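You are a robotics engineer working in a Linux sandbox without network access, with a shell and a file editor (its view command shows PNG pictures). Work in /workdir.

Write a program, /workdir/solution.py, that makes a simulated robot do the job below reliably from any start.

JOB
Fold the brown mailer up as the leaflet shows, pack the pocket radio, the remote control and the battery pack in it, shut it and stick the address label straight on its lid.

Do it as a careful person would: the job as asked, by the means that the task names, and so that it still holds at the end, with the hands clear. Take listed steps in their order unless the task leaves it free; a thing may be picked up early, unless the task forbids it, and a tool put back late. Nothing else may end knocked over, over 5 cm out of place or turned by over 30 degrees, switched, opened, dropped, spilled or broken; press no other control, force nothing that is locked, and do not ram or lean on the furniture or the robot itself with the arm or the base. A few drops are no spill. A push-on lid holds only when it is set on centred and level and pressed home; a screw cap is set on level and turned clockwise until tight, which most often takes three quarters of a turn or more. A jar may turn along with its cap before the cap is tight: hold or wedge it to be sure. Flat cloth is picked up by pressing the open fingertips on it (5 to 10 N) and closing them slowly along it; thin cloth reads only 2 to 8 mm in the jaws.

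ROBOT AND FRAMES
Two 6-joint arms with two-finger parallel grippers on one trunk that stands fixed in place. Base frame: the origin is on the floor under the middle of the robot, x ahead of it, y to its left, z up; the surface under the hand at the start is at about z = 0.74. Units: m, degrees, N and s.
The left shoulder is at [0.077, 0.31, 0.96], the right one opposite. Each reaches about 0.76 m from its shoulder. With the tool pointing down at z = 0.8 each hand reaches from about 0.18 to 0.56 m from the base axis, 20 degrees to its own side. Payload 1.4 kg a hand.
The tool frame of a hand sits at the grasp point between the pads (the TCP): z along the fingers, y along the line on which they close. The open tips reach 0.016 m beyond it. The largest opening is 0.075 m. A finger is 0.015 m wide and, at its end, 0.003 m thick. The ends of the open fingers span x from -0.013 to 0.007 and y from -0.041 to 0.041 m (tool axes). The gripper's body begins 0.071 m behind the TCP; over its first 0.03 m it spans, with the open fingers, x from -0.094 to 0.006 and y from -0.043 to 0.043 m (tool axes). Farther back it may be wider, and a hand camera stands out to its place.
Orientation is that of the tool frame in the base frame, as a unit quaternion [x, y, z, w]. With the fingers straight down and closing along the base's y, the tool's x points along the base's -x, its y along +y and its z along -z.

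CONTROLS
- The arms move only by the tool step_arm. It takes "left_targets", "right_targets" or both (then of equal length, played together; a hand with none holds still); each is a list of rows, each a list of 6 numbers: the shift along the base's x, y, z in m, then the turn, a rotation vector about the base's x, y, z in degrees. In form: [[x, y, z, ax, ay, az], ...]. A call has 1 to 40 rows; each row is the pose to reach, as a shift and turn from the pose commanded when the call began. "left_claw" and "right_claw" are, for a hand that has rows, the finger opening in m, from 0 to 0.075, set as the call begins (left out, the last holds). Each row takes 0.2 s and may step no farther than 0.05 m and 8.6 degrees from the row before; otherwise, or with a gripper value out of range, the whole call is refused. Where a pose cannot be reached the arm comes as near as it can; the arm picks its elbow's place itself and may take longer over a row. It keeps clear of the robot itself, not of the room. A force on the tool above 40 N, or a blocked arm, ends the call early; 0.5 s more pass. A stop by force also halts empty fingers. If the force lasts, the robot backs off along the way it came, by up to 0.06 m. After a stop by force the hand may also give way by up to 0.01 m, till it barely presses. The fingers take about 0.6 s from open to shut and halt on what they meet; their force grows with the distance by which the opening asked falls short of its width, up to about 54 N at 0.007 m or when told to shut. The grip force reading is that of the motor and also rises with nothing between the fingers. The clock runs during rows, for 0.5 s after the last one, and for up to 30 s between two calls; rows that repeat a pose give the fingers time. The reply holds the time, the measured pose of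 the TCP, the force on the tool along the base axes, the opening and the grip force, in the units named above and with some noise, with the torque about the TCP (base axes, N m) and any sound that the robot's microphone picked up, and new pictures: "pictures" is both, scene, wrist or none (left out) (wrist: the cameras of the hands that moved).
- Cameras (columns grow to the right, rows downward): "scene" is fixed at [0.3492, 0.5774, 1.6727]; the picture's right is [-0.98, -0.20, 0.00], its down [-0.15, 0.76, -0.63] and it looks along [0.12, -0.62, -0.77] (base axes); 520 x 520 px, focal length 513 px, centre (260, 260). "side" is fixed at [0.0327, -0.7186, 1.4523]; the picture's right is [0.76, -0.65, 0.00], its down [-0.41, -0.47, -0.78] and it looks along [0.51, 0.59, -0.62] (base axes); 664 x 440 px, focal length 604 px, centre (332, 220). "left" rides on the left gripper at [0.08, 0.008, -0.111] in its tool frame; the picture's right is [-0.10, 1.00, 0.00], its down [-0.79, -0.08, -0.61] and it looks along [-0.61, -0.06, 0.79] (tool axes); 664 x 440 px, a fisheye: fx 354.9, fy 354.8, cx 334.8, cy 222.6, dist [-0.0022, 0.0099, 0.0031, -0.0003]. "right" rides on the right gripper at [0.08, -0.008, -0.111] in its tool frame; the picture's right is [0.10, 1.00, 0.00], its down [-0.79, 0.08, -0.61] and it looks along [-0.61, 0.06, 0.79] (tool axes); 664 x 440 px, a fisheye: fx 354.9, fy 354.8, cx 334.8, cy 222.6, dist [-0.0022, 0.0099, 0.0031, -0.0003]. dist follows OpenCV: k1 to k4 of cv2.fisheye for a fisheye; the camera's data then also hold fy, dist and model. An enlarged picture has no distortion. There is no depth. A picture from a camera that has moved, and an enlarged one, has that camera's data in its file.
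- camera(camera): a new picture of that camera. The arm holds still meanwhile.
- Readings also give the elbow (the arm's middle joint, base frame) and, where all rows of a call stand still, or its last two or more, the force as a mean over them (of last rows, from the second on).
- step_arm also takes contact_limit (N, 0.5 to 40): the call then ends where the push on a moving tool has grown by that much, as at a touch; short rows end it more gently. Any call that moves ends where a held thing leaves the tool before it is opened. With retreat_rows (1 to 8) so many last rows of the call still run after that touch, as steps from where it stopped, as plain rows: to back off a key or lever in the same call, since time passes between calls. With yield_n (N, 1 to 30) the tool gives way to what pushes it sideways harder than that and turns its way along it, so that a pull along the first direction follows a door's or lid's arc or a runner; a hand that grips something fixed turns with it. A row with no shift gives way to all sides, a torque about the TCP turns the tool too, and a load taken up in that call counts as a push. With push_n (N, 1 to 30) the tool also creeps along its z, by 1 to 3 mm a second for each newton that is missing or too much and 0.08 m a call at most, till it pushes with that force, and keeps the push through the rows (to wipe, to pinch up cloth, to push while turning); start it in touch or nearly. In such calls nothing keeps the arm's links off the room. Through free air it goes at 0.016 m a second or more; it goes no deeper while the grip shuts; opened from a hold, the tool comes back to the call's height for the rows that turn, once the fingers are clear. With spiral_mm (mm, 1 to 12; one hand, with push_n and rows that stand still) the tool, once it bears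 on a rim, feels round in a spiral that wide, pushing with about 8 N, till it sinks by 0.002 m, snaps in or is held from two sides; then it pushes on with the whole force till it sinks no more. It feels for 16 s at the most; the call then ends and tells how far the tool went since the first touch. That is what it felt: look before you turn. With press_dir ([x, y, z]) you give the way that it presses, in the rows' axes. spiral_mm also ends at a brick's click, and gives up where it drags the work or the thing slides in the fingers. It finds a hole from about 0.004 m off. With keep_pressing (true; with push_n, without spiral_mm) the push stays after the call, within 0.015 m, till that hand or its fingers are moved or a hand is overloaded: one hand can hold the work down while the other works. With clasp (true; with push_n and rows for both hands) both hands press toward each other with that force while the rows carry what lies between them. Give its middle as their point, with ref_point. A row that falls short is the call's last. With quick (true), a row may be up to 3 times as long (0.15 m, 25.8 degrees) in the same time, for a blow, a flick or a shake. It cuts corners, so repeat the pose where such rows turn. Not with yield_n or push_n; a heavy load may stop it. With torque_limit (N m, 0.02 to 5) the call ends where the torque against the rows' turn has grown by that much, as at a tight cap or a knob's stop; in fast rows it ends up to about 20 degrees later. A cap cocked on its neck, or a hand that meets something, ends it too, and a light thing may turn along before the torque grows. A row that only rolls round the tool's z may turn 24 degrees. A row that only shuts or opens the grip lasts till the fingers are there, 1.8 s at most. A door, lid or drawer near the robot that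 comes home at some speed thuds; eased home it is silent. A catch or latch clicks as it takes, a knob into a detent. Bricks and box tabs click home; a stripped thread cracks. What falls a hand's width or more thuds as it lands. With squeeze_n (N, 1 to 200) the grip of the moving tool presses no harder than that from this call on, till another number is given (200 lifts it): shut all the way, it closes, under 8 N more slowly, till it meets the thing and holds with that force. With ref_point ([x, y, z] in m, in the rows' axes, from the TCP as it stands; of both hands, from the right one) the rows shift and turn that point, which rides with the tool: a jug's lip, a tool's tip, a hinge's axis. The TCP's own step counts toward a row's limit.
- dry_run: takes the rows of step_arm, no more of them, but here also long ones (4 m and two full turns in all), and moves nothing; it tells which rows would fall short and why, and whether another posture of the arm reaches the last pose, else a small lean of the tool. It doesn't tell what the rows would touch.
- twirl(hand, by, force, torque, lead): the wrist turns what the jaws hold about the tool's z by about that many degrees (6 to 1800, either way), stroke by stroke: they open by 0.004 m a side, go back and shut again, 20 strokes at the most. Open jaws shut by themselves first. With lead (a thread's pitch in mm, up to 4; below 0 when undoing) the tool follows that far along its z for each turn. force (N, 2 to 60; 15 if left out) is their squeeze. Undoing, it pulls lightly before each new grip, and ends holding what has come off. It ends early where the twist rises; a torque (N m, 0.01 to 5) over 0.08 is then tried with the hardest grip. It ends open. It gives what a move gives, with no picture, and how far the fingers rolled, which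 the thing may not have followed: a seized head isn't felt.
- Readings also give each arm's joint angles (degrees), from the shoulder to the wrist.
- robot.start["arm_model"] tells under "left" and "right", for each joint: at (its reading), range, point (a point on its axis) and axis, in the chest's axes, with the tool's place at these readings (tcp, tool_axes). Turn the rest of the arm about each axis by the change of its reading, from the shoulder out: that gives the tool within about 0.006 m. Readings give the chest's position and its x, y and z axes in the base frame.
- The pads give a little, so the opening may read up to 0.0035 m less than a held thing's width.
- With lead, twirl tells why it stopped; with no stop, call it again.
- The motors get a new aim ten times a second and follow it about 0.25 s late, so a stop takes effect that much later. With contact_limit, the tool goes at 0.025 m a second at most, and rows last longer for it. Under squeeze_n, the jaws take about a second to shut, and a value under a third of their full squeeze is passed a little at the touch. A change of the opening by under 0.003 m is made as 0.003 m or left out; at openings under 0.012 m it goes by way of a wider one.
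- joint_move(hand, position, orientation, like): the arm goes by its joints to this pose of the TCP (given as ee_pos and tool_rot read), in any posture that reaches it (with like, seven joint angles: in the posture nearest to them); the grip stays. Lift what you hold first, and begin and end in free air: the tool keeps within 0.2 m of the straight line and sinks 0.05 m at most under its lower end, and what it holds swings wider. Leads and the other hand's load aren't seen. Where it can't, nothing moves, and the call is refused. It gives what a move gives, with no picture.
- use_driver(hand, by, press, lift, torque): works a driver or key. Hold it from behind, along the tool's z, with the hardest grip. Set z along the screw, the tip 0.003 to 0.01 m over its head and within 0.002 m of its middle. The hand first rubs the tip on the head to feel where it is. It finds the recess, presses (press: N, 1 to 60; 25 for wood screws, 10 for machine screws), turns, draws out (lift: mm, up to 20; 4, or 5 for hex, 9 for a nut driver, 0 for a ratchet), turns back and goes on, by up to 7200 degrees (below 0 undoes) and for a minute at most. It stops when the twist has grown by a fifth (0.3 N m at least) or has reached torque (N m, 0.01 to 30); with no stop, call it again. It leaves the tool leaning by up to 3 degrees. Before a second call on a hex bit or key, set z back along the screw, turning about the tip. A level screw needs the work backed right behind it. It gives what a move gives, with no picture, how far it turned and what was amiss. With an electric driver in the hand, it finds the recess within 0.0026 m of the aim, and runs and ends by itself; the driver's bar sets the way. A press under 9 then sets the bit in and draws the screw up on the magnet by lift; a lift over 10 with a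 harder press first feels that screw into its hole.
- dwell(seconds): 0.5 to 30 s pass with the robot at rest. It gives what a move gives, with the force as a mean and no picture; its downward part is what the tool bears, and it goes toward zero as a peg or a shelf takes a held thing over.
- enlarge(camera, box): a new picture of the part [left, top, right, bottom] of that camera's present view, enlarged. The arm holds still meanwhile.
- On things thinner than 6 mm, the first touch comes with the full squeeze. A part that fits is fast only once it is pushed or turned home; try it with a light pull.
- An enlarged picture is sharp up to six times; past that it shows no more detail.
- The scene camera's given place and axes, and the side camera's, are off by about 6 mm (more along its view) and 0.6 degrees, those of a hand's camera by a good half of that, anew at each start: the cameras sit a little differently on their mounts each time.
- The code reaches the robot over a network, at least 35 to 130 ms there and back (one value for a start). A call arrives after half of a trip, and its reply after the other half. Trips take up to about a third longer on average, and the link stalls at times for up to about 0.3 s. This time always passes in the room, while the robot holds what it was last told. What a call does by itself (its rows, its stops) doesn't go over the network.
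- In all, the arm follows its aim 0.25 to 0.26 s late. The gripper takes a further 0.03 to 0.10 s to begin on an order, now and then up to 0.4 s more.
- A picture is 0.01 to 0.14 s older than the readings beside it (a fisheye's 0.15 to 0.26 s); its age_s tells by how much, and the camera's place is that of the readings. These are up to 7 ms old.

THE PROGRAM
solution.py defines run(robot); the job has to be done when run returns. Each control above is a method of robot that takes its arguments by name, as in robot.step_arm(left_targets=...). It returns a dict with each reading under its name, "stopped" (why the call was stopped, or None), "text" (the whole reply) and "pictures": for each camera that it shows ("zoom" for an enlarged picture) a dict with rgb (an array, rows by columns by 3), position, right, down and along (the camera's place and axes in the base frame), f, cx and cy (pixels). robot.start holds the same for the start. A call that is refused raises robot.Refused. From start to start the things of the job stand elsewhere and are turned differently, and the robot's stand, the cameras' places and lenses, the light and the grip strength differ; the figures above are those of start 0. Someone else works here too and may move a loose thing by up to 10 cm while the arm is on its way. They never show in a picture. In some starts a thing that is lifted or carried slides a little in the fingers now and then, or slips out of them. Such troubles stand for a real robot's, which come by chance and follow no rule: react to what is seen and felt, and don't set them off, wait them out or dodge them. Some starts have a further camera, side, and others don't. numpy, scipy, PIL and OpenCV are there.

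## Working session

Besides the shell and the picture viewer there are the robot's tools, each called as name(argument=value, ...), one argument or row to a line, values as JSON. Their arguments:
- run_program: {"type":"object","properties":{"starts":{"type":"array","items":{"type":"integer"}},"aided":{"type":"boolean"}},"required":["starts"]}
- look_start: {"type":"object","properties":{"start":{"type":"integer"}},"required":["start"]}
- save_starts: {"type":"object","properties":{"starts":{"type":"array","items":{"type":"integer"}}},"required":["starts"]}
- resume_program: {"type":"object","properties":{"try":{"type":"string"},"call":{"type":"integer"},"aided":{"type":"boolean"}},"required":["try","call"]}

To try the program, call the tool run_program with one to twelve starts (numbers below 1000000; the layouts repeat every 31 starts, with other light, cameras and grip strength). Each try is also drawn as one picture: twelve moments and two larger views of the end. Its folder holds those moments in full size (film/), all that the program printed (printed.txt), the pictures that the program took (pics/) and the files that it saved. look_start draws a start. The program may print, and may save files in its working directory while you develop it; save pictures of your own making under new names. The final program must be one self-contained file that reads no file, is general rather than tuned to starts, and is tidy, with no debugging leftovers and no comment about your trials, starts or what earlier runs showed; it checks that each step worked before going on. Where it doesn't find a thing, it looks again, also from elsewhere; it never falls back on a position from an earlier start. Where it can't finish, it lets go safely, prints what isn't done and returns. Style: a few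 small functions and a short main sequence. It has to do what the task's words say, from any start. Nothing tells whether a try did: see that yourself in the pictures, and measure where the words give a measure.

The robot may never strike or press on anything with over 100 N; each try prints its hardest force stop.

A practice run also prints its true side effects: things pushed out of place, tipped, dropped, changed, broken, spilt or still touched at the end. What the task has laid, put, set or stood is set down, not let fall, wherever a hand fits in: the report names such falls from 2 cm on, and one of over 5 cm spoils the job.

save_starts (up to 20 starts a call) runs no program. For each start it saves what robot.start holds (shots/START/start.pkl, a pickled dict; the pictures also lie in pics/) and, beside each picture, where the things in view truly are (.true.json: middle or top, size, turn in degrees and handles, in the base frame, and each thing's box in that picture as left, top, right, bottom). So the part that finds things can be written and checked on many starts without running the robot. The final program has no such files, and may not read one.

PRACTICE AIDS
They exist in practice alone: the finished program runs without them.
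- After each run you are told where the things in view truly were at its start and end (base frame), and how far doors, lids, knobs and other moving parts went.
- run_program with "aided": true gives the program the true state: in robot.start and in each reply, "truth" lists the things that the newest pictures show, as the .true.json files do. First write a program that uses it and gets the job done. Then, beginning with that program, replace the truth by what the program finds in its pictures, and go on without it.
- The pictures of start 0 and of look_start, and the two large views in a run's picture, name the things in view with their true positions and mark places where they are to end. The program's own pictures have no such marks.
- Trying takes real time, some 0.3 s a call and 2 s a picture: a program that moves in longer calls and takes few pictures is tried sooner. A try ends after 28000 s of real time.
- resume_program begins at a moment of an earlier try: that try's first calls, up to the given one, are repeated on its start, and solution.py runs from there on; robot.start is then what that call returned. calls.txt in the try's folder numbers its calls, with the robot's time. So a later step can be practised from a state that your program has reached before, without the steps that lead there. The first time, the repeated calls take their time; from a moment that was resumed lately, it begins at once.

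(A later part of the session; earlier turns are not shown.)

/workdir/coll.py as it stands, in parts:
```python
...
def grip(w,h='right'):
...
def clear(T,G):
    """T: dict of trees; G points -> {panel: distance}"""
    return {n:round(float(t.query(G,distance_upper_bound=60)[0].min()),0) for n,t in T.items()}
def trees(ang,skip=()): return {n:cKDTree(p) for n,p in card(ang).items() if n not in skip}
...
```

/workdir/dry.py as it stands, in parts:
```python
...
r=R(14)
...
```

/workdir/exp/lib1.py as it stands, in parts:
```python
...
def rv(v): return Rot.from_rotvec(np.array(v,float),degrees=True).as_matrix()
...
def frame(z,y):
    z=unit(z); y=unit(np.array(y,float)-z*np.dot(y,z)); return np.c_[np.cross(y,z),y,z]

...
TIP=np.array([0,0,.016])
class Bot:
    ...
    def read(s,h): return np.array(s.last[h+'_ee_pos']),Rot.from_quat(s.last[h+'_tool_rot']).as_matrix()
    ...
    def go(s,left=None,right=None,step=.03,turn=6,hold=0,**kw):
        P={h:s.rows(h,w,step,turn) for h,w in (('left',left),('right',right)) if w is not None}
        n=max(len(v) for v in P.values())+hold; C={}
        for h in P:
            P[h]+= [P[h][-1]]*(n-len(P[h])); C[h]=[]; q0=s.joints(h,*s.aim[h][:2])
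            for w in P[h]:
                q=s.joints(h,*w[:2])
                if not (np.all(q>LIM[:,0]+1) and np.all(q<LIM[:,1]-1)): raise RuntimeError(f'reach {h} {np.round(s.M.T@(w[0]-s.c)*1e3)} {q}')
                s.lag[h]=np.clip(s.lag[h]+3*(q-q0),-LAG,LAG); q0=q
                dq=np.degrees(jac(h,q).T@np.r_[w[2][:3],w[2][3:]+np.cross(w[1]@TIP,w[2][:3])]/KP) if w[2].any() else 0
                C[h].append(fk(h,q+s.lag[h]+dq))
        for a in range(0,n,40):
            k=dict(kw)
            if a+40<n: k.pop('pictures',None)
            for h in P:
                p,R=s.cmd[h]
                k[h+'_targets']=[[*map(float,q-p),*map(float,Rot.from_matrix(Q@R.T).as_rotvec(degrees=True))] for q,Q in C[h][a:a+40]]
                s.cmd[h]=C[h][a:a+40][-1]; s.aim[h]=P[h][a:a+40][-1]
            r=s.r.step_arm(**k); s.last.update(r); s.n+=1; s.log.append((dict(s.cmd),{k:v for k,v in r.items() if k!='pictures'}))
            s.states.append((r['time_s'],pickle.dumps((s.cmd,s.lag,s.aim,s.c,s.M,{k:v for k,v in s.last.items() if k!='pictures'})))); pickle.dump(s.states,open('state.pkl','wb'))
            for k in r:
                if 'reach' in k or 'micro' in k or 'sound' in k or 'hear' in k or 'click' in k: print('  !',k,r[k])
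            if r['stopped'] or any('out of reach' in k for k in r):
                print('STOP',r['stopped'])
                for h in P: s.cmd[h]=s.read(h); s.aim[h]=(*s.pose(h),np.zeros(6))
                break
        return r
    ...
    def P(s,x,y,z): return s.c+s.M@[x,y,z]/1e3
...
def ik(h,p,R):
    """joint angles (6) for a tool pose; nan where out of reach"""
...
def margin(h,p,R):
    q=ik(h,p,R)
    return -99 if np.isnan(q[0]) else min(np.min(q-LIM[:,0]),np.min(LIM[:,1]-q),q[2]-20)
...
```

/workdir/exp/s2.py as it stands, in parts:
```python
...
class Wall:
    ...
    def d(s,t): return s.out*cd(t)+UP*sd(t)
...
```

```bash
cd /workdir; cat exp/s3.py; for i in 11 19 25 26 27 28 29 30 31 32 33 37; do echo "## e$i"; cat exp/e$i.py; done
```

```text
def T(b,name,cams=('side','scene')):
    for c in cams:
        for t in b.r.camera(camera=c).get('truth',[]):
            if t['name']==name: return t
def pack(b,xy,yaw,width,goal,pitch,zrel=0):
    h='left'; y=np.array([cd(yaw),sd(yaw),0]); R=frame((0,0,-1),y)@rv([0,pitch,0]); Z=np.zeros(6); p=np.array([*xy,.74]); up=np.array([0,0,1e-3]); low=2.5+6*abs(sd(pitch))
    b.go(left=[(p+up*130,R,Z),(p+up*30,R,Z)],left_claw=min(75,width+24)/1e3); b.go(left=[(p+up*low,R,Z)],step=.008)
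    r=b.go(left=[(p+up*low,R,Z)],left_claw=0,squeeze_n=30,hold=4); print('grip',r['left_opening'],np.round((b.pose(h)[0]-p)*1e3,1))
    Q=frame((0,0,-1),(0,1,0))@rv([0,pitch,0]); x=goal[0]; P=lambda x,z,_:b.W((x,goal[1],z),z=Q[:,2],y=Q[:,1])
    r=b.go(left=[(p+up*115,R,Z),P(x,115,0),P(x,low+zrel+12,0)]); r=b.go(left=[P(x,low+zrel+3,0)],step=.005); print('place',r['left_opening'],np.round(tip(b,h),1),np.round(r['left_ft_force']))
    b.go(left=[P(x,low+zrel+3,0)],left_claw=(width+8)/1e3,hold=2); b.go(left=[P(x,120,0)],step=.02,pictures='wrist')

def lid_back(b,h,X=-45,to=-58,s=90):
    def P(t,off=0,F=0):
        d=np.array([0,-sd(t),cd(t)]); n=np.array([0,cd(t),sd(t)])
        return b.W(np.array([X,54,69.5])+d*s-n*(off+5),z=tilt(52,65),y=(-1,.4,0),F=n*F)
    b.go(**{h:[P(5,40)],h+'_claw':0}); b.go(**{h:[P(t,F=1.5) for t in np.linspace(5,to,10)]},step=.012,hold=8); print('back',np.round(tip(b,h)),angles(b,h))
    b.go(**{h:[P(t) for t in np.linspace(to,0,6)]}); allang(b,'rest')
def lidpt(t,X,s,m): return np.array([X,54,69.5])+s*np.array([0,-sd(t),cd(t)])+m*np.array([0,-cd(t),-sd(t)])
def wings(b,t0,t1=50,lean=52,top=102):
    def P(sg,t,ph,d,s,F=0,G=0,out=0):
        o=1.4+out; X=87.3+d*cd(ph)+(o+2)*sd(ph); m=d*sd(ph)-(o+6)*cd(ph); mm=lidpt(t,0,0,1)-lidpt(t,0,0,0)
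        return b.W(lidpt(t,sg*X,s,m),z=tilt(lean,90+sg*78),y=(-1,0,0),F=F*(mm*cd(ph)-np.array([sg,0,0])*sd(ph))+G*mm)
    both=lambda f,**k:b.go(left=f(-1),right=f(1),**k)
    show=lambda tag:(print(tag,np.round(tip(b,'left')),np.round(tip(b,'right')),end=' '),allang(b))
    both(lambda sg:[P(sg,t0,0,110,90,out=-40),P(sg,t0,0,90,62,out=14),P(sg,t0,0,52,62,out=12)],left_claw=0,right_claw=0); show('behind')
    for A in ((0,10,20,30,45),(60,75,90,top)):
        both(lambda sg:[P(sg,t0,a,np.interp(a,[0,60,100],[52,34,28]),np.interp(a,[0,100],[62,70]),F=a/40) for a in A],step=.008,hold=1); show(A[-1])
    for A in np.array_split(np.linspace(t0,t1,10),2):
        both(lambda sg:[P(sg,t,top,28,70,F=3,G=.6) for t in A],step=.008,hold=2); show(A[-1])
    both(lambda sg:[P(sg,t1,top,28,70,out=25),P(sg,t1,90,28,110,out=90)],step=.015); show('rest')
def wings(b,t0,t1=42,top=96,p=34,s=68,d=42,cx=.415):
    def P(sg,t,ph,out=0,k=0):
        dl=np.array([0,-sd(t),cd(t)]); m=np.array([0,-cd(t),-sd(t)]); w=np.array([sg,0,0])*cd(ph)+m*sd(ph)
        z=-(dl*cd(p)+w*sd(p)); x=w*cd(p)-dl*sd(p)
        return b.W(np.array([sg*87.3,54,69.5])+s*dl+d*w-z*out,z=z,y=np.cross(z,x),F=(0,0,-1.5*k),T=k*(-sg*dl*.2*np.radians(.47*ph)+np.array([.18*np.radians(.47*t),0,0])))
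    both=lambda f,**k:b.go(left=f(-1),right=f(1),**k)
    show=lambda tag:(print(tag,np.round(tip(b,'left')),np.round(tip(b,'right')),b.last['left_opening'],b.last['right_opening'],end=' '),allang(b))
    both(lambda sg:[P(sg,t0,0,70)],left_claw=.04,right_claw=.04); both(lambda sg:[P(sg,t0,0)],step=.015)
    both(lambda sg:[P(sg,t0,0)],left_claw=0,right_claw=0,squeeze_n=200,hold=3); show('pinch')
    b.c[:2]=cx,0
    both(lambda sg:[P(sg,t0,a,k=1) for a in np.linspace(0,top,9)],hold=1); show('fold')
    for A in np.array_split(np.linspace(t0,t1,10),2):
        both(lambda sg:[P(sg,t,top,k=1) for t in A],step=.008,hold=2); show(A[-1])
    both(lambda sg:[P(sg,t1,92)],left_claw=.02,right_claw=.02,hold=2); both(lambda sg:[P(sg,t1,92,30)],step=.012); show('rest')
    b.go(left=[b.W((-190,-80,150),z=tilt(45,50),y=(-1,0,0))],right=[b.W((190,-80,150),z=tilt(45,130),y=(-1,0,0))]); show('off')
def back_off(b,h,out,w=.02):
    p,Q,F=b.aim[h]; b.go(**{h:[(p,Q,F*0)],h+'_claw':w},hold=2); sg=1 if h=='right' else -1; u=b.M@[0,-sd(out),cd(out)]; b.go(**{h:[(p+u*.028,Q,F*0),(p+u*.03+b.M@[sg*.07,.02,0],Q,F*0)]},step=.015)
def flap(b,h,t0=42,X=10,d=47):
    o='left' if h=='right' else 'right'; sg=1 if h=='right' else -1; W=b.W
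    def H(sg,pitch,roll=0): R=rv([roll,0,0])@frame((0,0,-1),(0,-sg,0))@rv([0,pitch,0]); return dict(z=R[:,2],y=R[:,1])
    def P(t,ph,off=0,k=0):
        a=t+ph; u=np.array([0,-sd(a),cd(a)]); n=np.array([0,cd(a),sd(a)]); N=.35*np.radians(.47*ph+2)/(d/1e3)
        Ml=.36*np.radians(.45*t); Tt=(N*(d+105*cd(ph))/1e3-Ml)/(.105*max(.3,sd(ph))); Tt=np.clip(Tt,-N,N)
        return W(lidpt(t,sg*X,105,0)+u*d+n*(3.5+off),F=k*(-n*N-u*Tt),**H(sg,-35,8))
    show=lambda tag:(print(tag,np.round(tip(b,h)),np.round(tip(b,o)),end=' '),allang(b))
    back_off(b,h,30); b.go(**{h:[W((sg*165,-10,160),z=tilt(45,90+sg*45),y=(-1,0,0)),W((sg*120,-20,215),**H(sg,-35,8)),P(t0,0,25)],h+'_claw':0}); b.go(**{h:[P(t0,0,-2,1)]},step=.008); show('on')
    back_off(b,o,30); b.go(**{o:[W((-sg*170,0,140),z=tilt(45,90-sg*45),y=(-1,0,0)),W((-sg*150,70,110),**H(-sg,-35)),W((sg*(X+5),78,90),**H(-sg,-25))],o+'_claw':0})
    b.go(**{o:[W((sg*(X+5),78,54),**H(-sg,-25)),W((sg*(X+5),60,54),**H(-sg,-25))]},step=.01); show('stop')
    p,Q,F=b.aim[o]
    for seg in (((52,12),(62,25),(63,40)),((60,55),(55,70),(50,85)),((48,100),(47,114)),((56,114),(68,112))):
        way=[P(t,ph,0,1) for t,ph in seg]
        b.go(**{h:way,o:[(p,Q,np.r_[-b.M[:,1]*(way[-1][2][:3]@b.M[:,1]),0,0,0])]},step=.005,hold=1); show(seg[-1])
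    b.go(**{h:[P(68,112,25)],o:[(p,Q,F*0)]},step=.008); show('rest')

def pack(b,xy,yaw,width,goal,pitch,zrel=0,roll=0,proll=20):
    h='left'; y=np.array([cd(yaw),sd(yaw),0]); R0=frame((0,0,-1),y); R=rv(R0[:,0]*-roll)@R0@rv([0,pitch,0]); Z=np.zeros(6); p=np.array([*xy,.74]); up=np.array([0,0,1e-3]); low=2+6*abs(sd(pitch))+(width/2+10)*sd(roll)
    b.go(left=[(p+up*130,R,Z),(p+up*30,R,Z)],left_claw=min(75,width+20)/1e3); b.go(left=[(p+up*low,R,Z)],step=.008)
    r=b.go(left=[(p+up*low,R,Z)],left_claw=0,squeeze_n=30,hold=4); print('grip',r['left_opening'],np.round((b.pose(h)[0]-p)*1e3,1),R[:,2].round(2))
    Q=rv([proll,0,0])@frame((0,0,-1),(0,1,0))@rv([0,pitch,0]); P=lambda z:b.W((*goal,z),z=Q[:,2],y=Q[:,1]); z=zrel+5+6*abs(sd(pitch))+(width/2+4)*sd(proll)
    q,C,_=P(125); r=b.go(left=[(p+up*115,R,Z),(q+b.M@[-.08,-.025,0],C,Z),P(125),P(z+12)]); r=b.go(left=[P(z)],step=.005); print('place',r['left_opening'],np.round(tip(b,h),1),np.round(r['left_ft_force']))
    b.go(left=[P(z)],left_claw=(width+8)/1e3,hold=2); b.go(left=[P(125),(q+b.M@[-.08,-.025,0],C,Z)],step=.02); allang(b)
def wings(b,t0,t1=49,t2=29,top=96,p=28,s=71,d=44,cx=.425):
    def P(sg,t,ph,out=0,k=0,up=0,X=0):
        dl=np.array([0,-sd(t),cd(t)]); m=np.array([0,-cd(t),-sd(t)]); w=np.array([sg,0,0])*cd(ph)+m*sd(ph)
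        z=-(dl*cd(p)+w*sd(p)); x=w*cd(p)-dl*sd(p)
        return b.W(np.array([sg*(87.3+X),54,69.5])+(s+up)*dl+d*w-z*out,z=z,y=np.cross(z,x),F=(0,0,-1.5*k),T=k*(-sg*dl*.2*np.radians(.47*ph)+np.array([.18*np.radians(.47*t),0,0])))
    both=lambda f,**k:b.go(left=f(-1),right=f(1),**k)
    show=lambda tag:(print(tag,np.round(tip(b,'left')),np.round(tip(b,'right')),b.last['left_opening'],b.last['right_opening'],end=' '),allang(b))
    both(lambda sg:[P(sg,t0,0,70)],left_claw=.04,right_claw=.04); both(lambda sg:[P(sg,t0,0)],step=.015)
    both(lambda sg:[P(sg,t0,0)],left_claw=0,right_claw=0,squeeze_n=200,hold=3); show('pinch')
    b.c[:2]=cx,0
    both(lambda sg:[P(sg,t0,a,k=1) for a in np.linspace(0,top,9)],hold=1); show('fold')
    both(lambda sg:[P(sg,t,top,k=1) for t in np.linspace(t0,t1,10)],step=.008,hold=12); show(t1)
    both(lambda sg:[P(sg,t,90) for t in np.linspace(t1,t2,5)],step=.008)
    both(lambda sg:[P(sg,t2,88)],left_claw=.024,right_claw=.024,hold=2); both(lambda sg:[P(sg,t2,88,40),P(sg,t2,88,40,X=70)],step=.015); show('rest')
## e11
FROM='026'
def allang(b,tag=''):
    D={}
    for c in ('side','scene'):
        for t in zoom(b,c,b.P(0,40,40),.2).get('truth',[]):
            if 'now' in t and abs(t['now'])>1.5: D[''.join(w[:1] if w in('left','right') else w[:2] for w in t['name'].split()[2:])]=round(t['now'])
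            elif t['name']=='brown mailer': D['M']=(*map(int,np.round(b.M.T@(t['centre']-b.c)*1e3)),t['yaw'],t['tilt'])
    print(tag,' '.join(f'{k}={v}' for k,v in D.items()))
def run(robot):
    b=start14(robot); W=b.W; b.locate(); h='right'; o='left'; X=60
    w=Wall(b,h,(X,-54),(0,-1),67.5,-20,1); w.rise(17); b.locate()
    r0=w.r
    b.go(right=[W(w.c+r0*w.d(t),F=(0,0,-5),T=w.ax*.25,**w.H(t-90+4)) for t in (80,85,90)],hold=15); allang(b,'held')
    b.go(right=[W(w.c+r0*w.d(t),**w.H(-15)) for t in (80,70,60,50)]); p,Q,F=b.aim[h]
    b.go(right=[(p,Q,F)],right_claw=.05,hold=1); b.go(right=[(p+[0,0,.04],Q,F)]); b.locate(); allang(b,'rest')
    w.pitch=-30; w.rise(44); b.locate(); allang(b)
    if b.last['right_opening']<.001: return
    t=tip(b,h); X=t[0]; r=min(45,t[2]/sd(75))
    def P(be,Fd=0,Fy=0):
        al=75+.29*be; hp=np.array([X,54-108*cd(be),1.3+108*sd(be)]); F=np.array([0,Fy,-Fd])
        return W(hp+r*w.d(al),F=F,T=np.cross(-r*w.d(al)/1e3,F),**w.H(al-90))
    b.go(right=[P(10),P(20)],step=.01)
    b.M=rv([0,0,-103]); b.c=np.array([.37,-.1,.74])-b.M[:,1]*.054; b.go(right=[P(20)],step=.01,hold=1); allang(b,'drag')
    hold(b,o,(-50,130),16,z=tilt(42,0),y=(0,1,0))
    Fd=lambda be:np.interp(be,[20,75,125,145],[0,12,12,10]); Fy=lambda be:np.interp(be,[20,45,75,90,120,145],[2,7,6,4,0,-1])
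    b.go(right=[P(be,Fd(be),Fy(be)) for be in range(25,91,5)],hold=1); print(np.round(tip(b,h))); allang(b,'90')
    p,Q,F=b.aim[o]; b.go(left=[(p,Q,F*0),(p+[0,0,.04],Q,F*0),(b.P(-190,130,190),Q,F*0)])
    b.go(right=[P(be,Fd(be),Fy(be)) for be in range(95,121,5)],hold=1); print(np.round(tip(b,h))); allang(b,'120')
    b.go(right=[P(be,Fd(be),Fy(be)) for be in range(125,146,5)],hold=10); print(np.round(tip(b,h)),b.last['right_ft_force']); allang(b,'145')
    b.go(right=[P(be,Fd(be)*(be-80)/65) for be in range(140,79,-5)]+[P(be) for be in range(75,-1,-5)],hold=1); allang(b,'back')
## e19
FROM='044'
def run(robot):
    b=start14(robot); W=b.W; b.locate(); h='right'; o='left'; X=60
    w=Wall(b,h,(X,-54),(0,-1),67.5,-30,1)
    t=tip(b,h); X=t[0]; r=t[2]/sd(75); ex=0; Y=54
    al=lambda be:np.interp(be,[0,10,50,90,145],[82,86,102,106,114])
    def P(be,k=1,dn=None):
        hp=np.array([X,Y,1.3])+106*w.d(be); Ft=np.interp(be,[0,50,90,145],[1,3,5.5,6.5])+ex; Fa=np.interp(be,[5,20,50,145],[0,6,9,9])
        F=k*(-Fa*w.d(be)-Ft*w.n(be)) if dn is None else np.array([0,0,-dn*k])
        return W(hp+r*w.d(al(be)),F=F,T=np.cross(-r*w.d(al(be))/1e3,F),**w.H(al(be)-90))
    def beta():
        p,R=b.pose(h); z=b.M.T@R[:,2]; a=np.degrees(np.arctan2(-z[2],z[1])); q=tip(b,h)-r*w.d(a)-[0,Y,1.3]
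        return np.degrees(np.arctan2(q[2],-q[1])),np.hypot(q[1],q[2]),a
    b.go(right=[P(6,0)],step=.01)
    b.M=rv([0,0,-97]); b.c=np.array([.375,-.075,.74])-b.M[:,1]*.054; b.go(right=[P(6,0)],step=.01,hold=1)
    hold(b,o,(-50,155),18,z=tilt(42,8),y=(0,1,0)); y0=tip(b,o)[1]; t0=6
    for be in (20,35,50,65,80,95,105,112):
        b.go(right=[P(x) for x in np.linspace(t0,be,4)[1:]]); t0=be; Y=54+tip(b,o)[1]-y0; m,rad,a=beta(); ex=np.clip(ex+.4*(be-m),-4,8); print(be,round(m),round(ex,1),end='; ')
    b.go(right=[P(112)],hold=15); allang(b,'top'); ex=0
    b.go(right=[P(be,max(0,(be-50)/70)) for be in range(105,44,-5)]); unhold(b,o,.05)
    b.go(left=[W((-150,140,110),z=tilt(42,8),y=(0,1,0)),W((-220,40,130),z=tilt(42,8),y=(0,1,0))]); b.c+=[.04,0,0]
    b.go(right=[P(be,0) for be in range(40,-1,-5)]); b.M=rv([0,0,-92]); b.c=np.array([.385,-.075,.74]); b.go(right=[W(w.c+r*w.d(80),F=(0,0,-5),**w.H(-10))],step=.01,hold=1); allang(b,'back'); b.locate()
    w=Wall(b,h,(tip(b,h)[0],-54),(0,-1),67.5,-30,1)
    hold(b,o,(-55,28),18,z=tilt(42,0),y=(0,1,0))
    w.push(80,pitch=-35); allang(b); b.locate(); print(b.c,b.M[:2,0])
## e25
FROM='056'
def run(robot):
    b=start14(robot); W=b.W; h='right'; p,Q,F=b.aim[h]
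    for k in (5,10,14,18,22):
        r=b.go(right=[(p,Q,F+[0,0,-k,0,0,0])],hold=4); print(k,np.round(tip(b,h,(0,17,0))),np.round(r['right_ft_force']),angles(b,h))
        if r['right_ft_force'][2]>33 or r['stopped']: break
    b.go(right=[b.aim[h]],hold=12); print(angles(b,h))
    w=Wall(b,h,(63,-54),(0,-1),67.5,-35,1); f=(0,17,0)
    b.go(right=[W(w.c+52*w.d(t)+w.n(t)*(1.3+max(0,15*sd(90-t))),f=f,F=-w.n(t)*max(0,t-88)/7,**w.H(0)) for t in np.linspace(165,76,16)]); b.go(right=[W(w.c+52*w.d(76)+UP*50,f=f,**w.H(0))]); allang(b)
## e26
FROM='065'
def run(robot):
    b=start14(robot); W=b.W; b.locate()
    grab_front(b,'right',X=50,th=86,to=83,r=30); unhold(b,'left',.09); G=holder(b,'right',50)
    b.go(left=[W((-220,40,140),z=tilt(40,10),y=(0,1,0)),W((-220,40,140),z=tilt(45,10),y=(-1,0,0))]); b.go(right=[G(83,0)])
    b.M=rv([0,0,-90]); b.c=np.array([.385,-.075,.74]); b.go(right=[G(83,0)],step=.01); b.go(right=[G(83,10)],hold=1); b.locate(); print(b.c,tip(b,'right')); G=holder(b,'right',tip(b,'right')[0])
    back_ear(b,'left',49,z=32)
    b.go(left=[W((-150,-20,140),z=tilt(35,20),y=(-1,0,0))])
    ear_push(b,'left',-1,83,-45,156)
    b.go(left=[W((-200,-20,130),z=tilt(35,20),y=(-1,0,0))]); b.locate(); G=holder(b,'right',tip(b,'right')[0])
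    outer_up(b,'left',G); allang(b); b.locate()
    b.go(right=[holder(b,'right',tip(b,'right')[0])(86,0)]); letgo(b,'right'); b.go(right=[W((200,-20,150),z=tilt(30,180),y=(0,-1,0))],left=[W((-150,-40,190),z=tilt(30,0),y=(0,1,0))]); b.locate(); allang(b)
    grab_front(b,'left',X=40,th=86,to=83,r=30); G=holder(b,'left',-40); b.go(left=[G(83,0)])
    b.M=rv([0,0,-88]); b.c=np.array([.385,.02,.74]); b.go(left=[G(83,0)],step=.015); b.go(left=[G(83,10)],hold=1); b.locate(); print(b.c,tip(b,'left')); G=holder(b,'left',tip(b,'left')[0])
    b.go(right=[W((220,40,140),z=tilt(45,170),y=(-1,0,0))])
    back_ear(b,'right',47,z=32,top=150)
    b.go(right=[W((150,-20,140),z=tilt(35,160),y=(-1,0,0))])
    ear_push(b,'right',-1,83,-45,150)
    b.go(right=[W((200,-20,130),z=tilt(35,160),y=(-1,0,0))]); b.locate(); G=holder(b,'left',tip(b,'left')[0])
    outer_up(b,'right',G); b.go(left=[G(87,10)]); allang(b); b.locate()
## e27
FROM='066'
def run(robot):
    b=start14(robot); W=b.W; E=ear_holder(b,'right',a=24,hh=42)
    b.go(right=[E(45,out=130,X=104),E(45,out=50,X=104),E(45,X=104)],right_claw=.035); b.go(right=[E(45,X=100)],right_claw=0,squeeze_n=200,hold=3); print(b.last['right_opening'],tip(b,'right'))
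    b.go(right=[E(t,(t-45)/2.5) for t in range(50,81,5)],hold=2); print(tip(b,'right')); allang(b)
    b.go(left=[holder(b,'left',tip(b,'left')[0])(95,5)],hold=8); b.go(left=[holder(b,'left',tip(b,'left')[0])(87,0)])
    letgo(b,'left',.11); b.go(left=[W((-200,-20,180),z=tilt(35,0),y=(0,1,0)),W((-225,-15,170),z=tilt(35,20),y=(-1,0,0))]); b.locate(); allang(b)
    P,show=roll(b,'left',dict(right=[E(94,18,X=96)])); allang(b)
    P,show=SP(b,'left',-40,22)
    b.go(left=[P(95,26,0)],left_claw=.016,hold=3); show('loose')
    b.go(left=[P(95,25,0)],left_claw=0,squeeze_n=3,hold=8); show('sq3')
    for F in (10,20,28): b.go(left=[P(95,19,0,F=(0,-F))],hold=2); show(F); print(b.last['left_ft_force'])
    allang(b)
## e28
FROM='067'
def run(robot):
    b=start14(robot); W=b.W; E=ear_holder(b,'right',a=24,hh=42)
    P,show=roll(b,'left',dict(right=[E(96,18,X=96)])); allang(b)
    P,show=SP(b,'left',-40,22)
    b.go(left=[P(95,26,0)],left_claw=.016,hold=3); show('loose')
    b.go(left=[P(95,25,0)],left_claw=0,squeeze_n=3,hold=8); show('sq3')
    for F in (10,20,28): b.go(left=[P(95,19,0,F=(0,-F))],hold=2); show(F); print(b.last['left_ft_force'])
    allang(b)
## e29
FROM='069'
def run(robot):
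    b=start14(robot); W=b.W; b.locate(); X=-tip(b,'left')[0]
    def go(tag,way,**k):
        r=b.go(left=way,**k); print(tag,round(r['left_ft_force'][2]),end=' '); show('')
    P,show=SP(b,'left',-45,25)
    go('loose',[P(X,28,0)],left_claw=.013,hold=3)
    go('sq',[P(95,26,0)],left_claw=0,squeeze_n=20,hold=4)
    go('sq3',[P(95,26,0)],left_claw=0,squeeze_n=3,hold=4)
    for F in (8,16,24,30): go(F,[P(95,19,0,F=(0,-F))],hold=4)
    for sq in (8,16): go(('sq',sq),[P(95,19,0,F=(0,-30))],left_claw=0,squeeze_n=sq,hold=4)
    go('sq3',[P(95,19,0,F=(0,-30))],left_claw=0,squeeze_n=3,hold=4)
    for l in (-4,-8,4): go(('lean',l),[P(95-l*.9,19,l,F=(0,-30))],hold=4)
## e30
FROM='070'
def run(robot):
    b=start14(robot); W=b.W
    letgo(b,'right',0,.025); p,Q,F=b.aim['right']; P,show=SP(b,'right',-42,15); b.go(right=[P(96,65,0),P(96,110,0,Y=0),W((150,-15,170),z=tilt(35,160),y=(-1,0,0))])
    P,show=SP(b,'left',-35,10)
    b.go(left=[P(96,30,0)],left_claw=.03,hold=4); show('free'); allang(b); b.locate(); P,show=SP(b,'left',-35,10)
    b.go(left=[P(95,35,0)],left_claw=0,squeeze_n=200,hold=3); b.go(left=[P(95,35,0,F=(0,-12))]); show('anchor')
    h='right'; P,show=SP(b,h)
    b.go(**{h:[P(235,165,35),P(250,100,45),P(240,55,50),P(195,50,50),P(180,85,50)],h+'_claw':0})
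    b.go(**{h:[P(140,95,50,F=(-1.5,0)),P(102,105,50,F=(-2,0))]},step=.012); show('90')
    b.go(**{h:[P(102,105,50,70,F=(-2,0))],h+'_claw':.07},step=.012,hold=1); show('open',70)
    def A(be,F=2):
        x,z=92+45*cd(90+be),70+45*sd(90+be); l=np.interp(be,[50,90,120,150,180],[50,35,22,10,0]); x=min(x,89); w=min(70,(100-x)/cd(l)); return P(x,z+np.interp(be,[100,150,180],[0,6,8]),l,w,F=(-F*cd(be),-F*sd(be)-1))
    b.go(**{h:[P(80,104,50,70,F=(-2,0)),A(55)]},step=.012); show('in',70)
    b.go(**{h:[A(70),A(85),A(100)],h+'_claw':.06},step=.012); show('turn',60)
    for B in ((110,120,130),(140,150,160),(170,180,180)):
        r=b.go(**{h:[A(x,0) for x in B],h+'_claw':0},squeeze_n=20,step=.006,hold=2); show(B[-1])
    for l,F in ((0,8),(-4,12),(-8,12),(-12,12),(-12,20)):
        b.go(**{h:[P(95-l*.6,30,l,F=(0,-F))]},hold=2); show((l,F))
    allang(b)
## e31
FROM='072'
def run(robot):
    b=start14(robot); W=b.W; h='right'; P,show=SP(b,h)
    for sq in (35,200):
        b.go(right=[P(93,33,0)],right_claw=0,squeeze_n=sq,hold=4); show(sq)
    if b.last['right_opening']>.012:
        for l in (4,8): b.go(right=[P(95-l*.6,35,l)],hold=2); show(l)
    b.go(right=[P(95,30,0)],right_claw=0,squeeze_n=20,hold=2); show('20')
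    for l,F in ((0,8),(-4,12),(-8,12),(-12,12),(-12,20)):
        b.go(**{h:[P(95-l*.6,30,l,F=(0,-F))]},hold=2); show((l,F))
    allang(b)
## e32
FROM='073'
def run(robot):
    b=start14(robot); W=b.W; h='right'; P,show=SP(b,h)
    b.go(right=[P(95,32,-6)],right_claw=.03,hold=2); b.go(right=[P(94,30,3)],hold=3); show('free')
    b.go(right=[P(94,30,3)],right_claw=0,squeeze_n=200,hold=3); show('sq')
    for l,F in ((-2,12),(-6,15),(-10,15)):
        b.go(**{h:[P(95-l*.6,30,l,F=(0,-F))]},hold=2); show((l,F))
    b.go(right=[P(95,32,-2)],right_claw=.03,hold=3); show('free')
    letgo(b,'left',.09); b.go(right=[P(95,120,0)]); allang(b); b.locate(); print(b.c,b.M[:2,0])
    b.go(right=[W((200,-30,200),z=tilt(30,170),y=(-1,0,0))],left=[W((-200,-30,200),z=tilt(20,10),y=(-1,0,0))])
    b.c0=b.c; b.M0=b.M
    R=frame((np.sin(.9),-.1,-np.cos(.9)),(0,1,0)); b.go(right=[(np.array([.33,-.43,.87]),R,np.zeros(6))]); b.r.camera(camera='right')
    R=frame((np.sin(.2),0,-np.cos(.2)),(0,1,0)); b.go(right=[(np.array([.46,-.43,.87]),R,np.zeros(6))]); b.r.camera(camera='right')
    zoom(b,'side',np.array([.44,-.43,.8]),.09); zoom(b,'scene',np.array([.44,-.43,.8]),.09)
## e33
FROM='074'
def run(robot):
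    b=start14(robot); W=b.W; P,show=SP(b,'right')
    b.go(right=[W((250,-30,200),z=tilt(20,170),y=(-1,0,0)),P(95,120,0),P(95,34,0)],right_claw=.035); b.go(right=[P(95,34,0),P(95,34,0,F=(0,-8))],right_claw=0,squeeze_n=200,hold=3); show('anchor')
    lid_back(b,'left'); b.go(left=[W((-200,-30,200),z=tilt(20,10),y=(-1,0,0))])
    letgo(b,'right',.09); b.go(right=[W((250,-30,200),z=tilt(20,170),y=(-1,0,0))]); b.locate()
    pack(b,(.336,.222),-84+90,54,(-27,0),-15)
    pack(b,(.545,.192),-96-90,30,(50,0),-35) if 0 else pack(b,(.545,.192),-96+180,52,(50,0),-35)
    pack(b,(.462,.275),-116+90,38,(0,0),-15,16)
    b.go(left=[W((-200,-30,200),z=tilt(20,10),y=(-1,0,0))]); allang(b); b.locate()
## e37
FROM='082'
def run(robot):
    b=start14(robot); p,Q,F=b.aim['left']
    def m(tag):
        for t in zoom(b,'side',b.P(0,0,40),.1).get('truth',[]):
            if t['name'] in('brown mailer','pocket radio'): tag+=' %s/%.0f/%.0f'%(np.round(b.M.T@(t['centre']-b.c)*1e3).astype(int),t['yaw'],t['tilt'])
        print(tag,np.round(tip(b,'left')))
    m('start')
    for d in ((0,0,20),(0,0,45),(0,0,75),(0,0,107),(-30,-10,107),(-80,-25,107)):
        b.go(left=[(p+b.M@d/1e3,Q,F)],step=.02); m(str(d))
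```

```bash
cd /workdir; cat coll.py; cat /tmp/ov.py; cat exp/model.py; cat dry.py
```

```text
"""design aid: clearance between gripper and card, in the box frame (mm)"""
import numpy as np, cv2
from scipy.spatial import cKDTree
exec(open('/workdir/exp/lib1.py').read()); exec(open('/workdir/exp/model.py').read())
def boxpts(lo,hi,d=5):
    g=[np.linspace(a,b,max(2,int((b-a)/d)+1)) for a,b in zip(lo,hi)]; P=np.stack(np.meshgrid(*g),-1).reshape(-1,3)
    return P[((P<=np.array(lo)+1e-6)|(P>=np.array(hi)-1e-6)).any(1)]
def grip(w,h='right'):
    F=[]
    for s in (-1,1):
        P=[]
        for z in np.arange(16,-58,-3.):
            x0=np.interp(-z,[-16,0,20,35,45,50,60],[-6,-24,-43,-58,-75,-93,-93]); t=np.interp(-z,[-16,10,55],[2.5,5,22])
            P+=[(x,s*(w/2+y),z-16) for x in np.linspace(x0,5.5,max(2,int((5.5-x0)/4))) for y in (0,t)]
        F.append(np.array(P))
    B=boxpts((-97,-48,-101),(6,48,-76)); a=np.radians(np.arange(0,360,15))
    C=np.array([(-44.4+30*np.cos(t),30*np.sin(t),z) for t in a for z in np.arange(-215,-100,8)])
    cy=-8 if h=='right' else 8; K=boxpts((66,cy-13,-150),(94,cy+13,-122)); R=np.array([(x,cy,-136) for x in range(-18,70,5)])
    return F[0],F[1],np.r_[B,C,K,R]
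_PP={}
for n,(_,_,_,P) in PANELS.items():
    P=np.array(P,np.float32); lo,hi=P.min(0),P.max(0); G=np.stack(np.meshgrid(np.arange(lo[0],hi[0],3),np.arange(lo[1],hi[1],3)),-1).reshape(-1,2)
    G=G[[cv2.pointPolygonTest(P,(float(x),float(y)),False)>=0 for x,y in G]]
    E=np.concatenate([np.linspace(a,b,int(np.linalg.norm(b-a)/2)+2) for a,b in zip(P,np.roll(P,-1,0))]); G=np.r_[G,E]; _PP[n]=np.c_[G,np.zeros(len(G))]
def card(ang):
    F=panel_frames(ang); return {n:_PP[n]@R.T+t*1e3+[0,0,1.3] for n,(R,t) in F.items()}
def place(G,tip,R): return G@R.T+tip
def clear(T,G):
    """T: dict of trees; G points -> {panel: distance}"""
    return {n:round(float(t.query(G,distance_upper_bound=60)[0].min()),0) for n,t in T.items()}
def trees(ang,skip=()): return {n:cKDTree(p) for n,p in card(ang).items() if n not in skip}
def near(T,G,k=3):
    d=clear(T,G); d['table']=round(float(G[:,2].min()),0); return ' '.join('%s:%.0f'%(n,v) for n,v in sorted(d.items(),key=lambda x:x[1])[:k])
def draw(ang,Gs,fn='v/a.png',views=((0,0),(90,0),(0,90),(35,25))):
    C=card(ang); out=[]
    for az,el in views:
        R=rv([el-90,0,0])@rv([0,0,-az]); im=np.full((420,520,3),255,np.uint8)
        for P,col in [(p,(60+hash(n)%90,120+hash(n)%60,190)) for n,p in C.items()]+[(g,((40,40,40),(200,60,60),(60,160,60))[i%3]) for i,g in enumerate(Gs)]:
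            u=(P-[0,30,90])@R.T*.8; u=np.c_[260+u[:,0],210-u[:,1]].astype(int); ok=(u>=0).all(1)&(u[:,0]<520)&(u[:,1]<420); im[u[ok,1],u[ok,0]]=col
        out.append(im)
    cv2.imwrite(fn,np.vstack([np.hstack(out[:2]),np.hstack(out[2:])]))
def reach(h,tip,R,c,yaw):
    M=rv([0,0,yaw]); Q=M@R; return margin(h,np.array([*c,.74])+M@tip/1e3-Q@TIP,Q)
import json,sys
exec(open('/workdir/exp/lib1.py').read())
def chain(h,q):
    sg=1 if h=='right' else -1
    R=rv([0,0,sg*q[0]]); p=np.array([.06,-sg*.3,.96])+R@[.02,0,0]; out=[(p,R)]
    for a,L in ((q[1],.264),(q[2]-13.76,.2522),(q[3]+13.76,.0739)):
        R=R@rv([0,a,0]); p=p+R[:,2]*L; out.append((p,R))
    R=R@rv([sg*(q[4]-90),0,0])@rv([0,0,sg*q[5]]); out.append((p+R@[.0444,0,.1662],R)); return out
def draw(png,run,t,hs):
    cam=json.load(open(png[:-3]+'json')); im=cv2.imread(png); im=cv2.convertScaleAbs(im,alpha=1.8); cam={k:np.array(v) for k,v in cam.items()}
    S=[x for x in pickle.load(open(f'/workdir/runs/{run}/state.pkl','rb')) if x[0]<=t]; last=pickle.loads(S[-1][1])[-1]
    cal={'left':np.array([-.06,-1.3,.9,-1.5,-.45,.46]),'right':np.array([-.27,-.95,.3,1.35,.36,2.7])}
    for h in hs:
        q=ik(h,np.array(last[h+'_ee_pos']),Rot.from_quat(last[h+'_tool_rot']).as_matrix()); C=chain(h,q+cal[h]+SAG*torques(q))
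        L=lambda a,b,c:cv2.line(im,tuple(map(int,project(cam,a))),tuple(map(int,project(cam,b))),c,1)
        for (a,_),(b,_) in zip(C[:3],C[1:4]): L(a,b,(0,255,0))
        p,R=C[3]; L(p,C[4][0]-C[4][1]@[.0444,0,0],(0,255,0))
        for x in (-.045,-.095):
            P=[p+R@[x,.03*cd(a),.03*sd(a)] for a in range(0,361,30)]
            for a,b in zip(P,P[1:]): L(a,b,(0,255,255))
        p,R=C[2]
        for y in (-.04,.04):
            P=[p+R@[.03*cd(a),y,.03*sd(a)] for a in range(0,361,30)]
            for a,b in zip(P,P[1:]): L(a,b,(255,0,255))
    return im
A=draw('/workdir/runs/082_start14/pics/398_zoom.png','082_start14',399,['left'])
B=draw('/workdir/runs/081_start14/pics/416_zoom.png','081_start14',419.45,['left','right'])
C=draw('/workdir/runs/074_start14/pics/376_zoom.png','074_start14',372.2,['left','right'])
D=draw('/workdir/runs/081_start14/pics/409_zoom.png','081_start14',408.25,['left','right'])
cv2.imwrite('/workdir/v/a.png',np.vstack([np.hstack([A,B]),np.hstack([C,D])]))
def _mirror(P): return [(-x,y) for x,y in P[::-1]]
_ear=[(95,57),(142,57.5),(145,60),(145,104),(120,119),(95,120)]
_right={
 'fear':('front',(95,0),(0,-1),[(x,-y) for x,y in _ear[::-1]]),
 'bear':('back',(95,0),(0,-1),_ear),
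 'outer':('base',(98.3,0),(0,-1),[(98.3,-55),(166.3,-55),(166.3,55),(98.3,55)]),
 'top':('outer',(166.3,0),(0,-1),[(166.3,-51.5),(173.1,-51.5),(173.1,51.5),(166.3,51.5)]),
 'inner':('top',(173.1,0),(0,-1),[(173.1,-51.5),(240,-48.5),(240,48.5),(173.1,51.5)]),
 'wing':('lid',(87.3,0),(0,-1),[(87.3,125),(104,128.5),(120,138),(135,151.5),(147,168),(147,199),(87.3,219.5)])}
PANELS={
 'base':(None,(0,0),(1,0),[(-98.3,-54),(98.3,-54),(98.3,54),(-98.3,54)]),
 'front':('base',(0,-54),(-1,0),[(-95,-121.5),(-10,-121.5),(-7,-114.5),(0,-111.5),(7,-114.5),(10,-121.5),(95,-121.5),(95,-54),(-95,-54)]),
 'back':('base',(0,54),(1,0),[(-95,54),(95,54),(95,122.2),(-95,122.2)]),
 'lid':('back',(0,122.2),(1,0),[(-87.3,122.2),(87.3,122.2),(87.3,227.4),(-87.3,227.4)]),
 'flap':('lid',(0,227.4),(1,0),[(-83,227.4),(83,227.4),(83,271),(80.5,280),(74,286.5),(65,289),(-65,289),(-74,286.5),(-80.5,280),(-83,271)])}
for _n,(_p,(_x,_y),(_a,_b),_P) in _right.items():
    PANELS[_n+'R']=(_p if _p in PANELS else _p+'R',(_x,_y),(_a,_b),_P)
    PANELS[_n+'L']=(_p if _p in PANELS else _p+'L',(-_x,_y),(_a,-_b),_mirror(_P))
def panel_frames(ang):
    F={}
    for n,(par,pt,ax,_) in PANELS.items():
        R=rv(np.array([*ax,0])*ang.get(n,0)); c=np.array([*pt,0])/1000
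        P,t=F[par] if par else (np.eye(3),np.zeros(3))
        F[n]=(P@R,t+P@(c-R@c))
    return F
def flat_outline(step=5):
    pts=[];nrm=[]
    polys=[np.array(v[3],np.float32) for v in PANELS.values()]
    for P in polys:
        for a,b in zip(P,np.roll(P,-1,0)):
            L=np.linalg.norm(b-a); t=(b-a)/L; n=np.array([t[1],-t[0]]); k=max(1,int(L/step))
            for i in range(k):
                p=a+(b-a)*(i+.5)/k
                if all(cv2.pointPolygonTest(Q,tuple(map(float,p+n*d)),False)<0 for Q in polys for d in (2,7)): pts.append([*p,1.3]); nrm.append([*n,0])
    return np.array(pts)/1000,np.array(nrm)
def brownness(rgb):
    f=cv2.GaussianBlur(rgb.astype(np.float32),(0,0),1.)
    return (f[...,0]-f[...,2])/(f.sum(-1)+30),f.mean(-1)
def sample(im,u):
    return cv2.remap(im,(u[...,0]-.5).astype(np.float32),(u[...,1]-.5).astype(np.float32),cv2.INTER_LINEAR,borderMode=cv2.BORDER_REPLICATE)
def fit_flat(cam,M,c,sig=(.08,.08,.08,.02,.02,.02),ranges=(40,25,15,8,5,3,3),piv=None):
    from scipy.optimize import least_squares
    P,N=flat_outline(); B,V=brownness(cam['rgb']); H,W=B.shape
    P=P@M.T+c; N=N@M.T; piv=c if piv is None else piv
    mv=lambda x,Q:(Q-piv)@Rot.from_rotvec(x[:3]).as_matrix().T+piv+x[3:]
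    x=np.zeros(6)
    for k in ranges:
        u=project(cam,mv(x,P)); n=project(cam,mv(x,P+N*.001))-u
        t=project(cam,mv(x,P+np.cross(N,M[:,2])*.001))-u; t/=np.linalg.norm(t,axis=1)[:,None]
        n-=t*(n*t).sum(1)[:,None]; n/=np.linalg.norm(n,axis=1)[:,None]
        s=np.arange(-k-3,k+3.1,.5); U=u[:,None]+s[None,:,None]*n[:,None]
        b=sample(B,U); v=sample(V,U)
        g=b[:,:-12]-b[:,12:]; g2=b[:,4:-8]-b[:,8:-4]
        dark=np.minimum(v[:,:-12],v[:,12:])<.45*np.median(v)
        sc=np.where(dark|(g<.04),0,g+g2); j=np.argmax(sc*(1-.3*np.abs(s[6:-6])/k),1); d=s[6:-6][j]
        e=u+d[:,None]*n
        ok=(sc[np.arange(len(j)),j]>.06)&(e[:,0]>3)&(e[:,0]<W-3)&(e[:,1]>3)&(e[:,1]<H-3)
        f=lambda x:np.r_[((project(cam,mv(x,P[ok]))-e[ok])*n[ok]).sum(1),x/sig*.5]
        x=least_squares(f,x,loss='cauchy',f_scale=max(.7,k/5),x_scale=sig).x
    res=f(x)[:-6]
    return x,mv(x,P),ok,res
"""offline dry run of solution.py with an ideal arm (reach / row-size check)"""
import sys,pickle,runpy,io,contextlib,numpy as np,os
from scipy.spatial.transform import Rotation as Rot
class R:
    Refused=RuntimeError
    def __init__(s,n):
        s.start=pickle.load(open(f'/workdir/shots/{n}/start.pkl','rb')); s.st={k:v for k,v in s.start.items() if k!='pictures'}; s.n=0
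    def step_arm(s,**k):
        s.n+=1
        for h in('left','right'):
            if h+'_targets' in k:
                T=np.array([[0]*6]+k[h+'_targets']); d=np.linalg.norm(np.diff(T[:,:3],axis=0),axis=1).max()
                r=Rot.from_rotvec(T[:,3:],degrees=True); a=np.degrees((r[1:]*r[:-1].inv()).magnitude()).max()
                assert d<=.05 and a<=8.6,(d,a)
                s.st[h+'_ee_pos']=np.array(s.st[h+'_ee_pos'])+T[-1,:3]; s.st[h+'_tool_rot']=(r[-1]*Rot.from_quat(s.st[h+'_tool_rot'])).as_quat()
        return dict(s.st,pictures=s.start['pictures'])
    def __getattr__(s,n):
        def f(**k): s.n+=1; return dict(s.st,pictures=dict(s.start['pictures'],zoom=s.start['pictures']['side']))
        return f
os.makedirs('/tmp/dry',exist_ok=True); os.chdir('/tmp/dry')
r=R(14)
if len(sys.argv)>1:
    import re
    F=re.findall(r"FROM='(\d+)'",open('/workdir/solution.py').read())[-1]
    t=[float(l.split()[1]) for l in open(f'/workdir/runs/{F}_start14/calls.txt') if l.split()[0]==sys.argv[1]][0]+.06
    S=[x for x in pickle.load(open(f'/workdir/runs/{F}_start14/state.pkl','rb')) if x[0]<=t]
    r.st.update(pickle.loads(S[-1][1])[5]); r.st.pop('truth',0); r.start.update(r.st); r.start['time_s']=t
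with contextlib.redirect_stdout(io.StringIO()): runpy.run_path('/workdir/solution.py')['run'](r)
print('dry ok',r.n,'calls')
```

```bash
cd /workdir
cat >> coll.py <<'E'
def chain(h,q):
    sg=1 if h=='right' else -1
    R=rv([0,0,sg*q[0]]); p=np.array([.06,-sg*.3,.96])+R@[.02,0,0]; out=[(p,R)]
    for a,L in ((q[1],.264),(q[2]-13.76,.2522),(q[3]+13.76,.0739)):
        R=R@rv([0,a,0]); p=p+R[:,2]*L; out.append((p,R))
    return out
_A=np.radians(np.arange(0,360,20))
_MOT=np.array([(x,r*np.cos(t),r*np.sin(t)) for t in _A for x in np.arange(-92,31,8) for r in ((30,15) if x==-92 else (30,))])
_J4=np.array([(32*np.cos(t),y,32*np.sin(t)) for t in _A for y in np.arange(-36,37,9)]+[(25*np.cos(t),25*np.sin(t),z) for t in _A for z in range(0,70,10)])
_FA=np.array([(30*np.cos(t),30*np.sin(t),z) for t in _A for z in range(20,250,12)])
def armpts(h,p,R,w):
    """base-frame point sets in mm: fingers, hand, wrist+forearm"""
    f0,f1,B=grip(w,h); q=ik(h,p-R@TIP,R); C=chain(h,q)
    return np.r_[f0,f1]@R.T+p*1e3,B@R.T+p*1e3,np.r_[_MOT@C[3][1].T+C[3][0]*1e3,_J4@C[2][1].T+C[2][0]*1e3,_FA@C[1][1].T+C[1][0]*1e3]
E
python3 - <<'E'
import re
s=open('/workdir/dry.py').read()
s=s.replace("    def __getattr__(s,n):","""    def check(s,b,P,kw):
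        import coll,inspect
        from scipy.spatial import cKDTree
        s.w=getattr(s,'w',None) or {h:s.st[h+'_opening']*1e3 for h in('left','right')}
        for h in s.w: s.w[h]=kw.get(h+'_claw',s.w[h]/1e3)*1e3
        if not hasattr(b,'ang'): return
        best={}; n=len(next(iter(P.values())))
        for i in range(n):
            A=b.ang(i/max(1,n-1)) if callable(b.ang) else b.ang
            if i==0 or callable(b.ang): T=coll.trees(A)
            G={h:coll.armpts(h,*(P[h][i] if h in P else b.aim[h])[:2],max(s.w[h],3)) for h in s.w}
            for h in P:
                for nm,g,lim in zip(('fing','hand','arm'),G[h],(2,12,15)):
                    g=(g-b.c*1e3)@b.M; d=coll.clear(T,g); d['table']=round(g[:,2].min())
                    for k,v in d.items():
                        if v<=lim: best[h[0]+nm+':'+k]=min(best.get(h[0]+nm+':'+k,(99,)),(v,i))
            v=round(cKDTree(np.vstack(G['left'])).query(np.vstack(G['right']),distance_upper_bound=40)[0].min(),0)
            if v<35: best['LR']=min(best.get('LR',(99,)),(v,i))
        f=[x for x in inspect.stack() if x.function not in('check','go','<lambda>')][0]
        if best: print(f.function,f.lineno,'n=%d'%n,' '.join('%s=%d@%d'%(k,*v) for k,v in best.items()),file=sys.stderr)
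    def __getattr__(s,n):
        if n=='w': raise AttributeError
        return s.ga(n)
    def ga(s,n):""").replace("os.makedirs","sys.path.insert(0,'/workdir'); os.makedirs")
open('/workdir/dry.py','w').write(s)
s=open('/workdir/exp/lib1.py').read()
s=s.replace("        for a in range(0,n,40):\n","        if hasattr(type(s.r),'check'): s.r.check(s,P,kw)\n        for a in range(0,n,40):\n")
s+="\nTRAY={k+s:90 for k in('fear','bear','outer','top','inner') for s in 'LR'}; TRAY.update(front=88,back=90,lid=5)\n"
open('/workdir/exp/lib1.py','w').write(s)
E
sed -i 's/tail -4/tail -30/' mk
cat > /tmp/p.py <<'E'
import sys; sys.path.insert(0,'/workdir')
from coll import *
T=trees(TRAY)
for cx,cy,yaw in ((.385,.05,-90),(.385,0,-75),(.385,0,-60),(.385,-.05,-60),(.42,0,-60),(.42,0,-75),(.385,.05,-60),(.385,.05,-50)):
  M=rv([0,0,yaw]); c=np.array([cx,cy,.74]); o=''
  for pitch,roll in ((-15,0),(-15,8),(-15,15),(-5,0),(-25,0)):
    Q=M@rv([roll,0,0])@frame((0,0,-1),(0,1,0))@rv([0,pitch,0]); m=99; mg=99
    for X in (-25,45):
      for z in (8,25,60,100):
        p=c+M@[X,0,z]/1e3; mg=min(mg,margin('left',p-Q@TIP,Q))
        if mg<0: continue
        G=armpts('left',p,Q,60)
        m=min(m,*[min(v for k,v in clear(T,(g-c*1e3)@M).items() if k in('lid','flap','wingL','wingR')) for g in G[1:]])
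    o+=f' ({pitch},{roll}):{m:.0f}/{mg:.0f}'
  print(cx,cy,yaw,o)
E
python3 /tmp/p.py
```

```text
0.385 0.05 -90  (-15,0):0/38 (-15,8):0/48 (-15,15):2/55 (-5,0):0/26 (-25,0):0/49
0.385 0 -75  (-15,0):0/34 (-15,8):1/42 (-15,15):16/48 (-5,0):0/15 (-25,0):0/51
0.385 0 -60  (-15,0):0/35 (-15,8):7/40 (-15,15):16/43 (-5,0):0/12 (-25,0):0/54
0.385 -0.05 -60  (-15,0):0/24 (-15,8):7/29 (-15,15):16/33 (-5,0):0/-99 (-25,0):0/48
0.42 0 -60  (-15,0):0/29 (-15,8):7/34 (-15,15):16/39 (-5,0):1/-99 (-25,0):0/49
0.42 0 -75  (-15,0):0/28 (-15,8):1/37 (-15,15):16/45 (-5,0):0/-99 (-25,0):0/46
0.385 0.05 -60  (-15,0):0/41 (-15,8):7/46 (-15,15):16/50 (-5,0):0/23 (-25,0):0/54
0.385 0.05 -50  (-15,0):0/41 (-15,8):7/44 (-15,15):16/46 (-5,0):0/23 (-25,0):0/53
```

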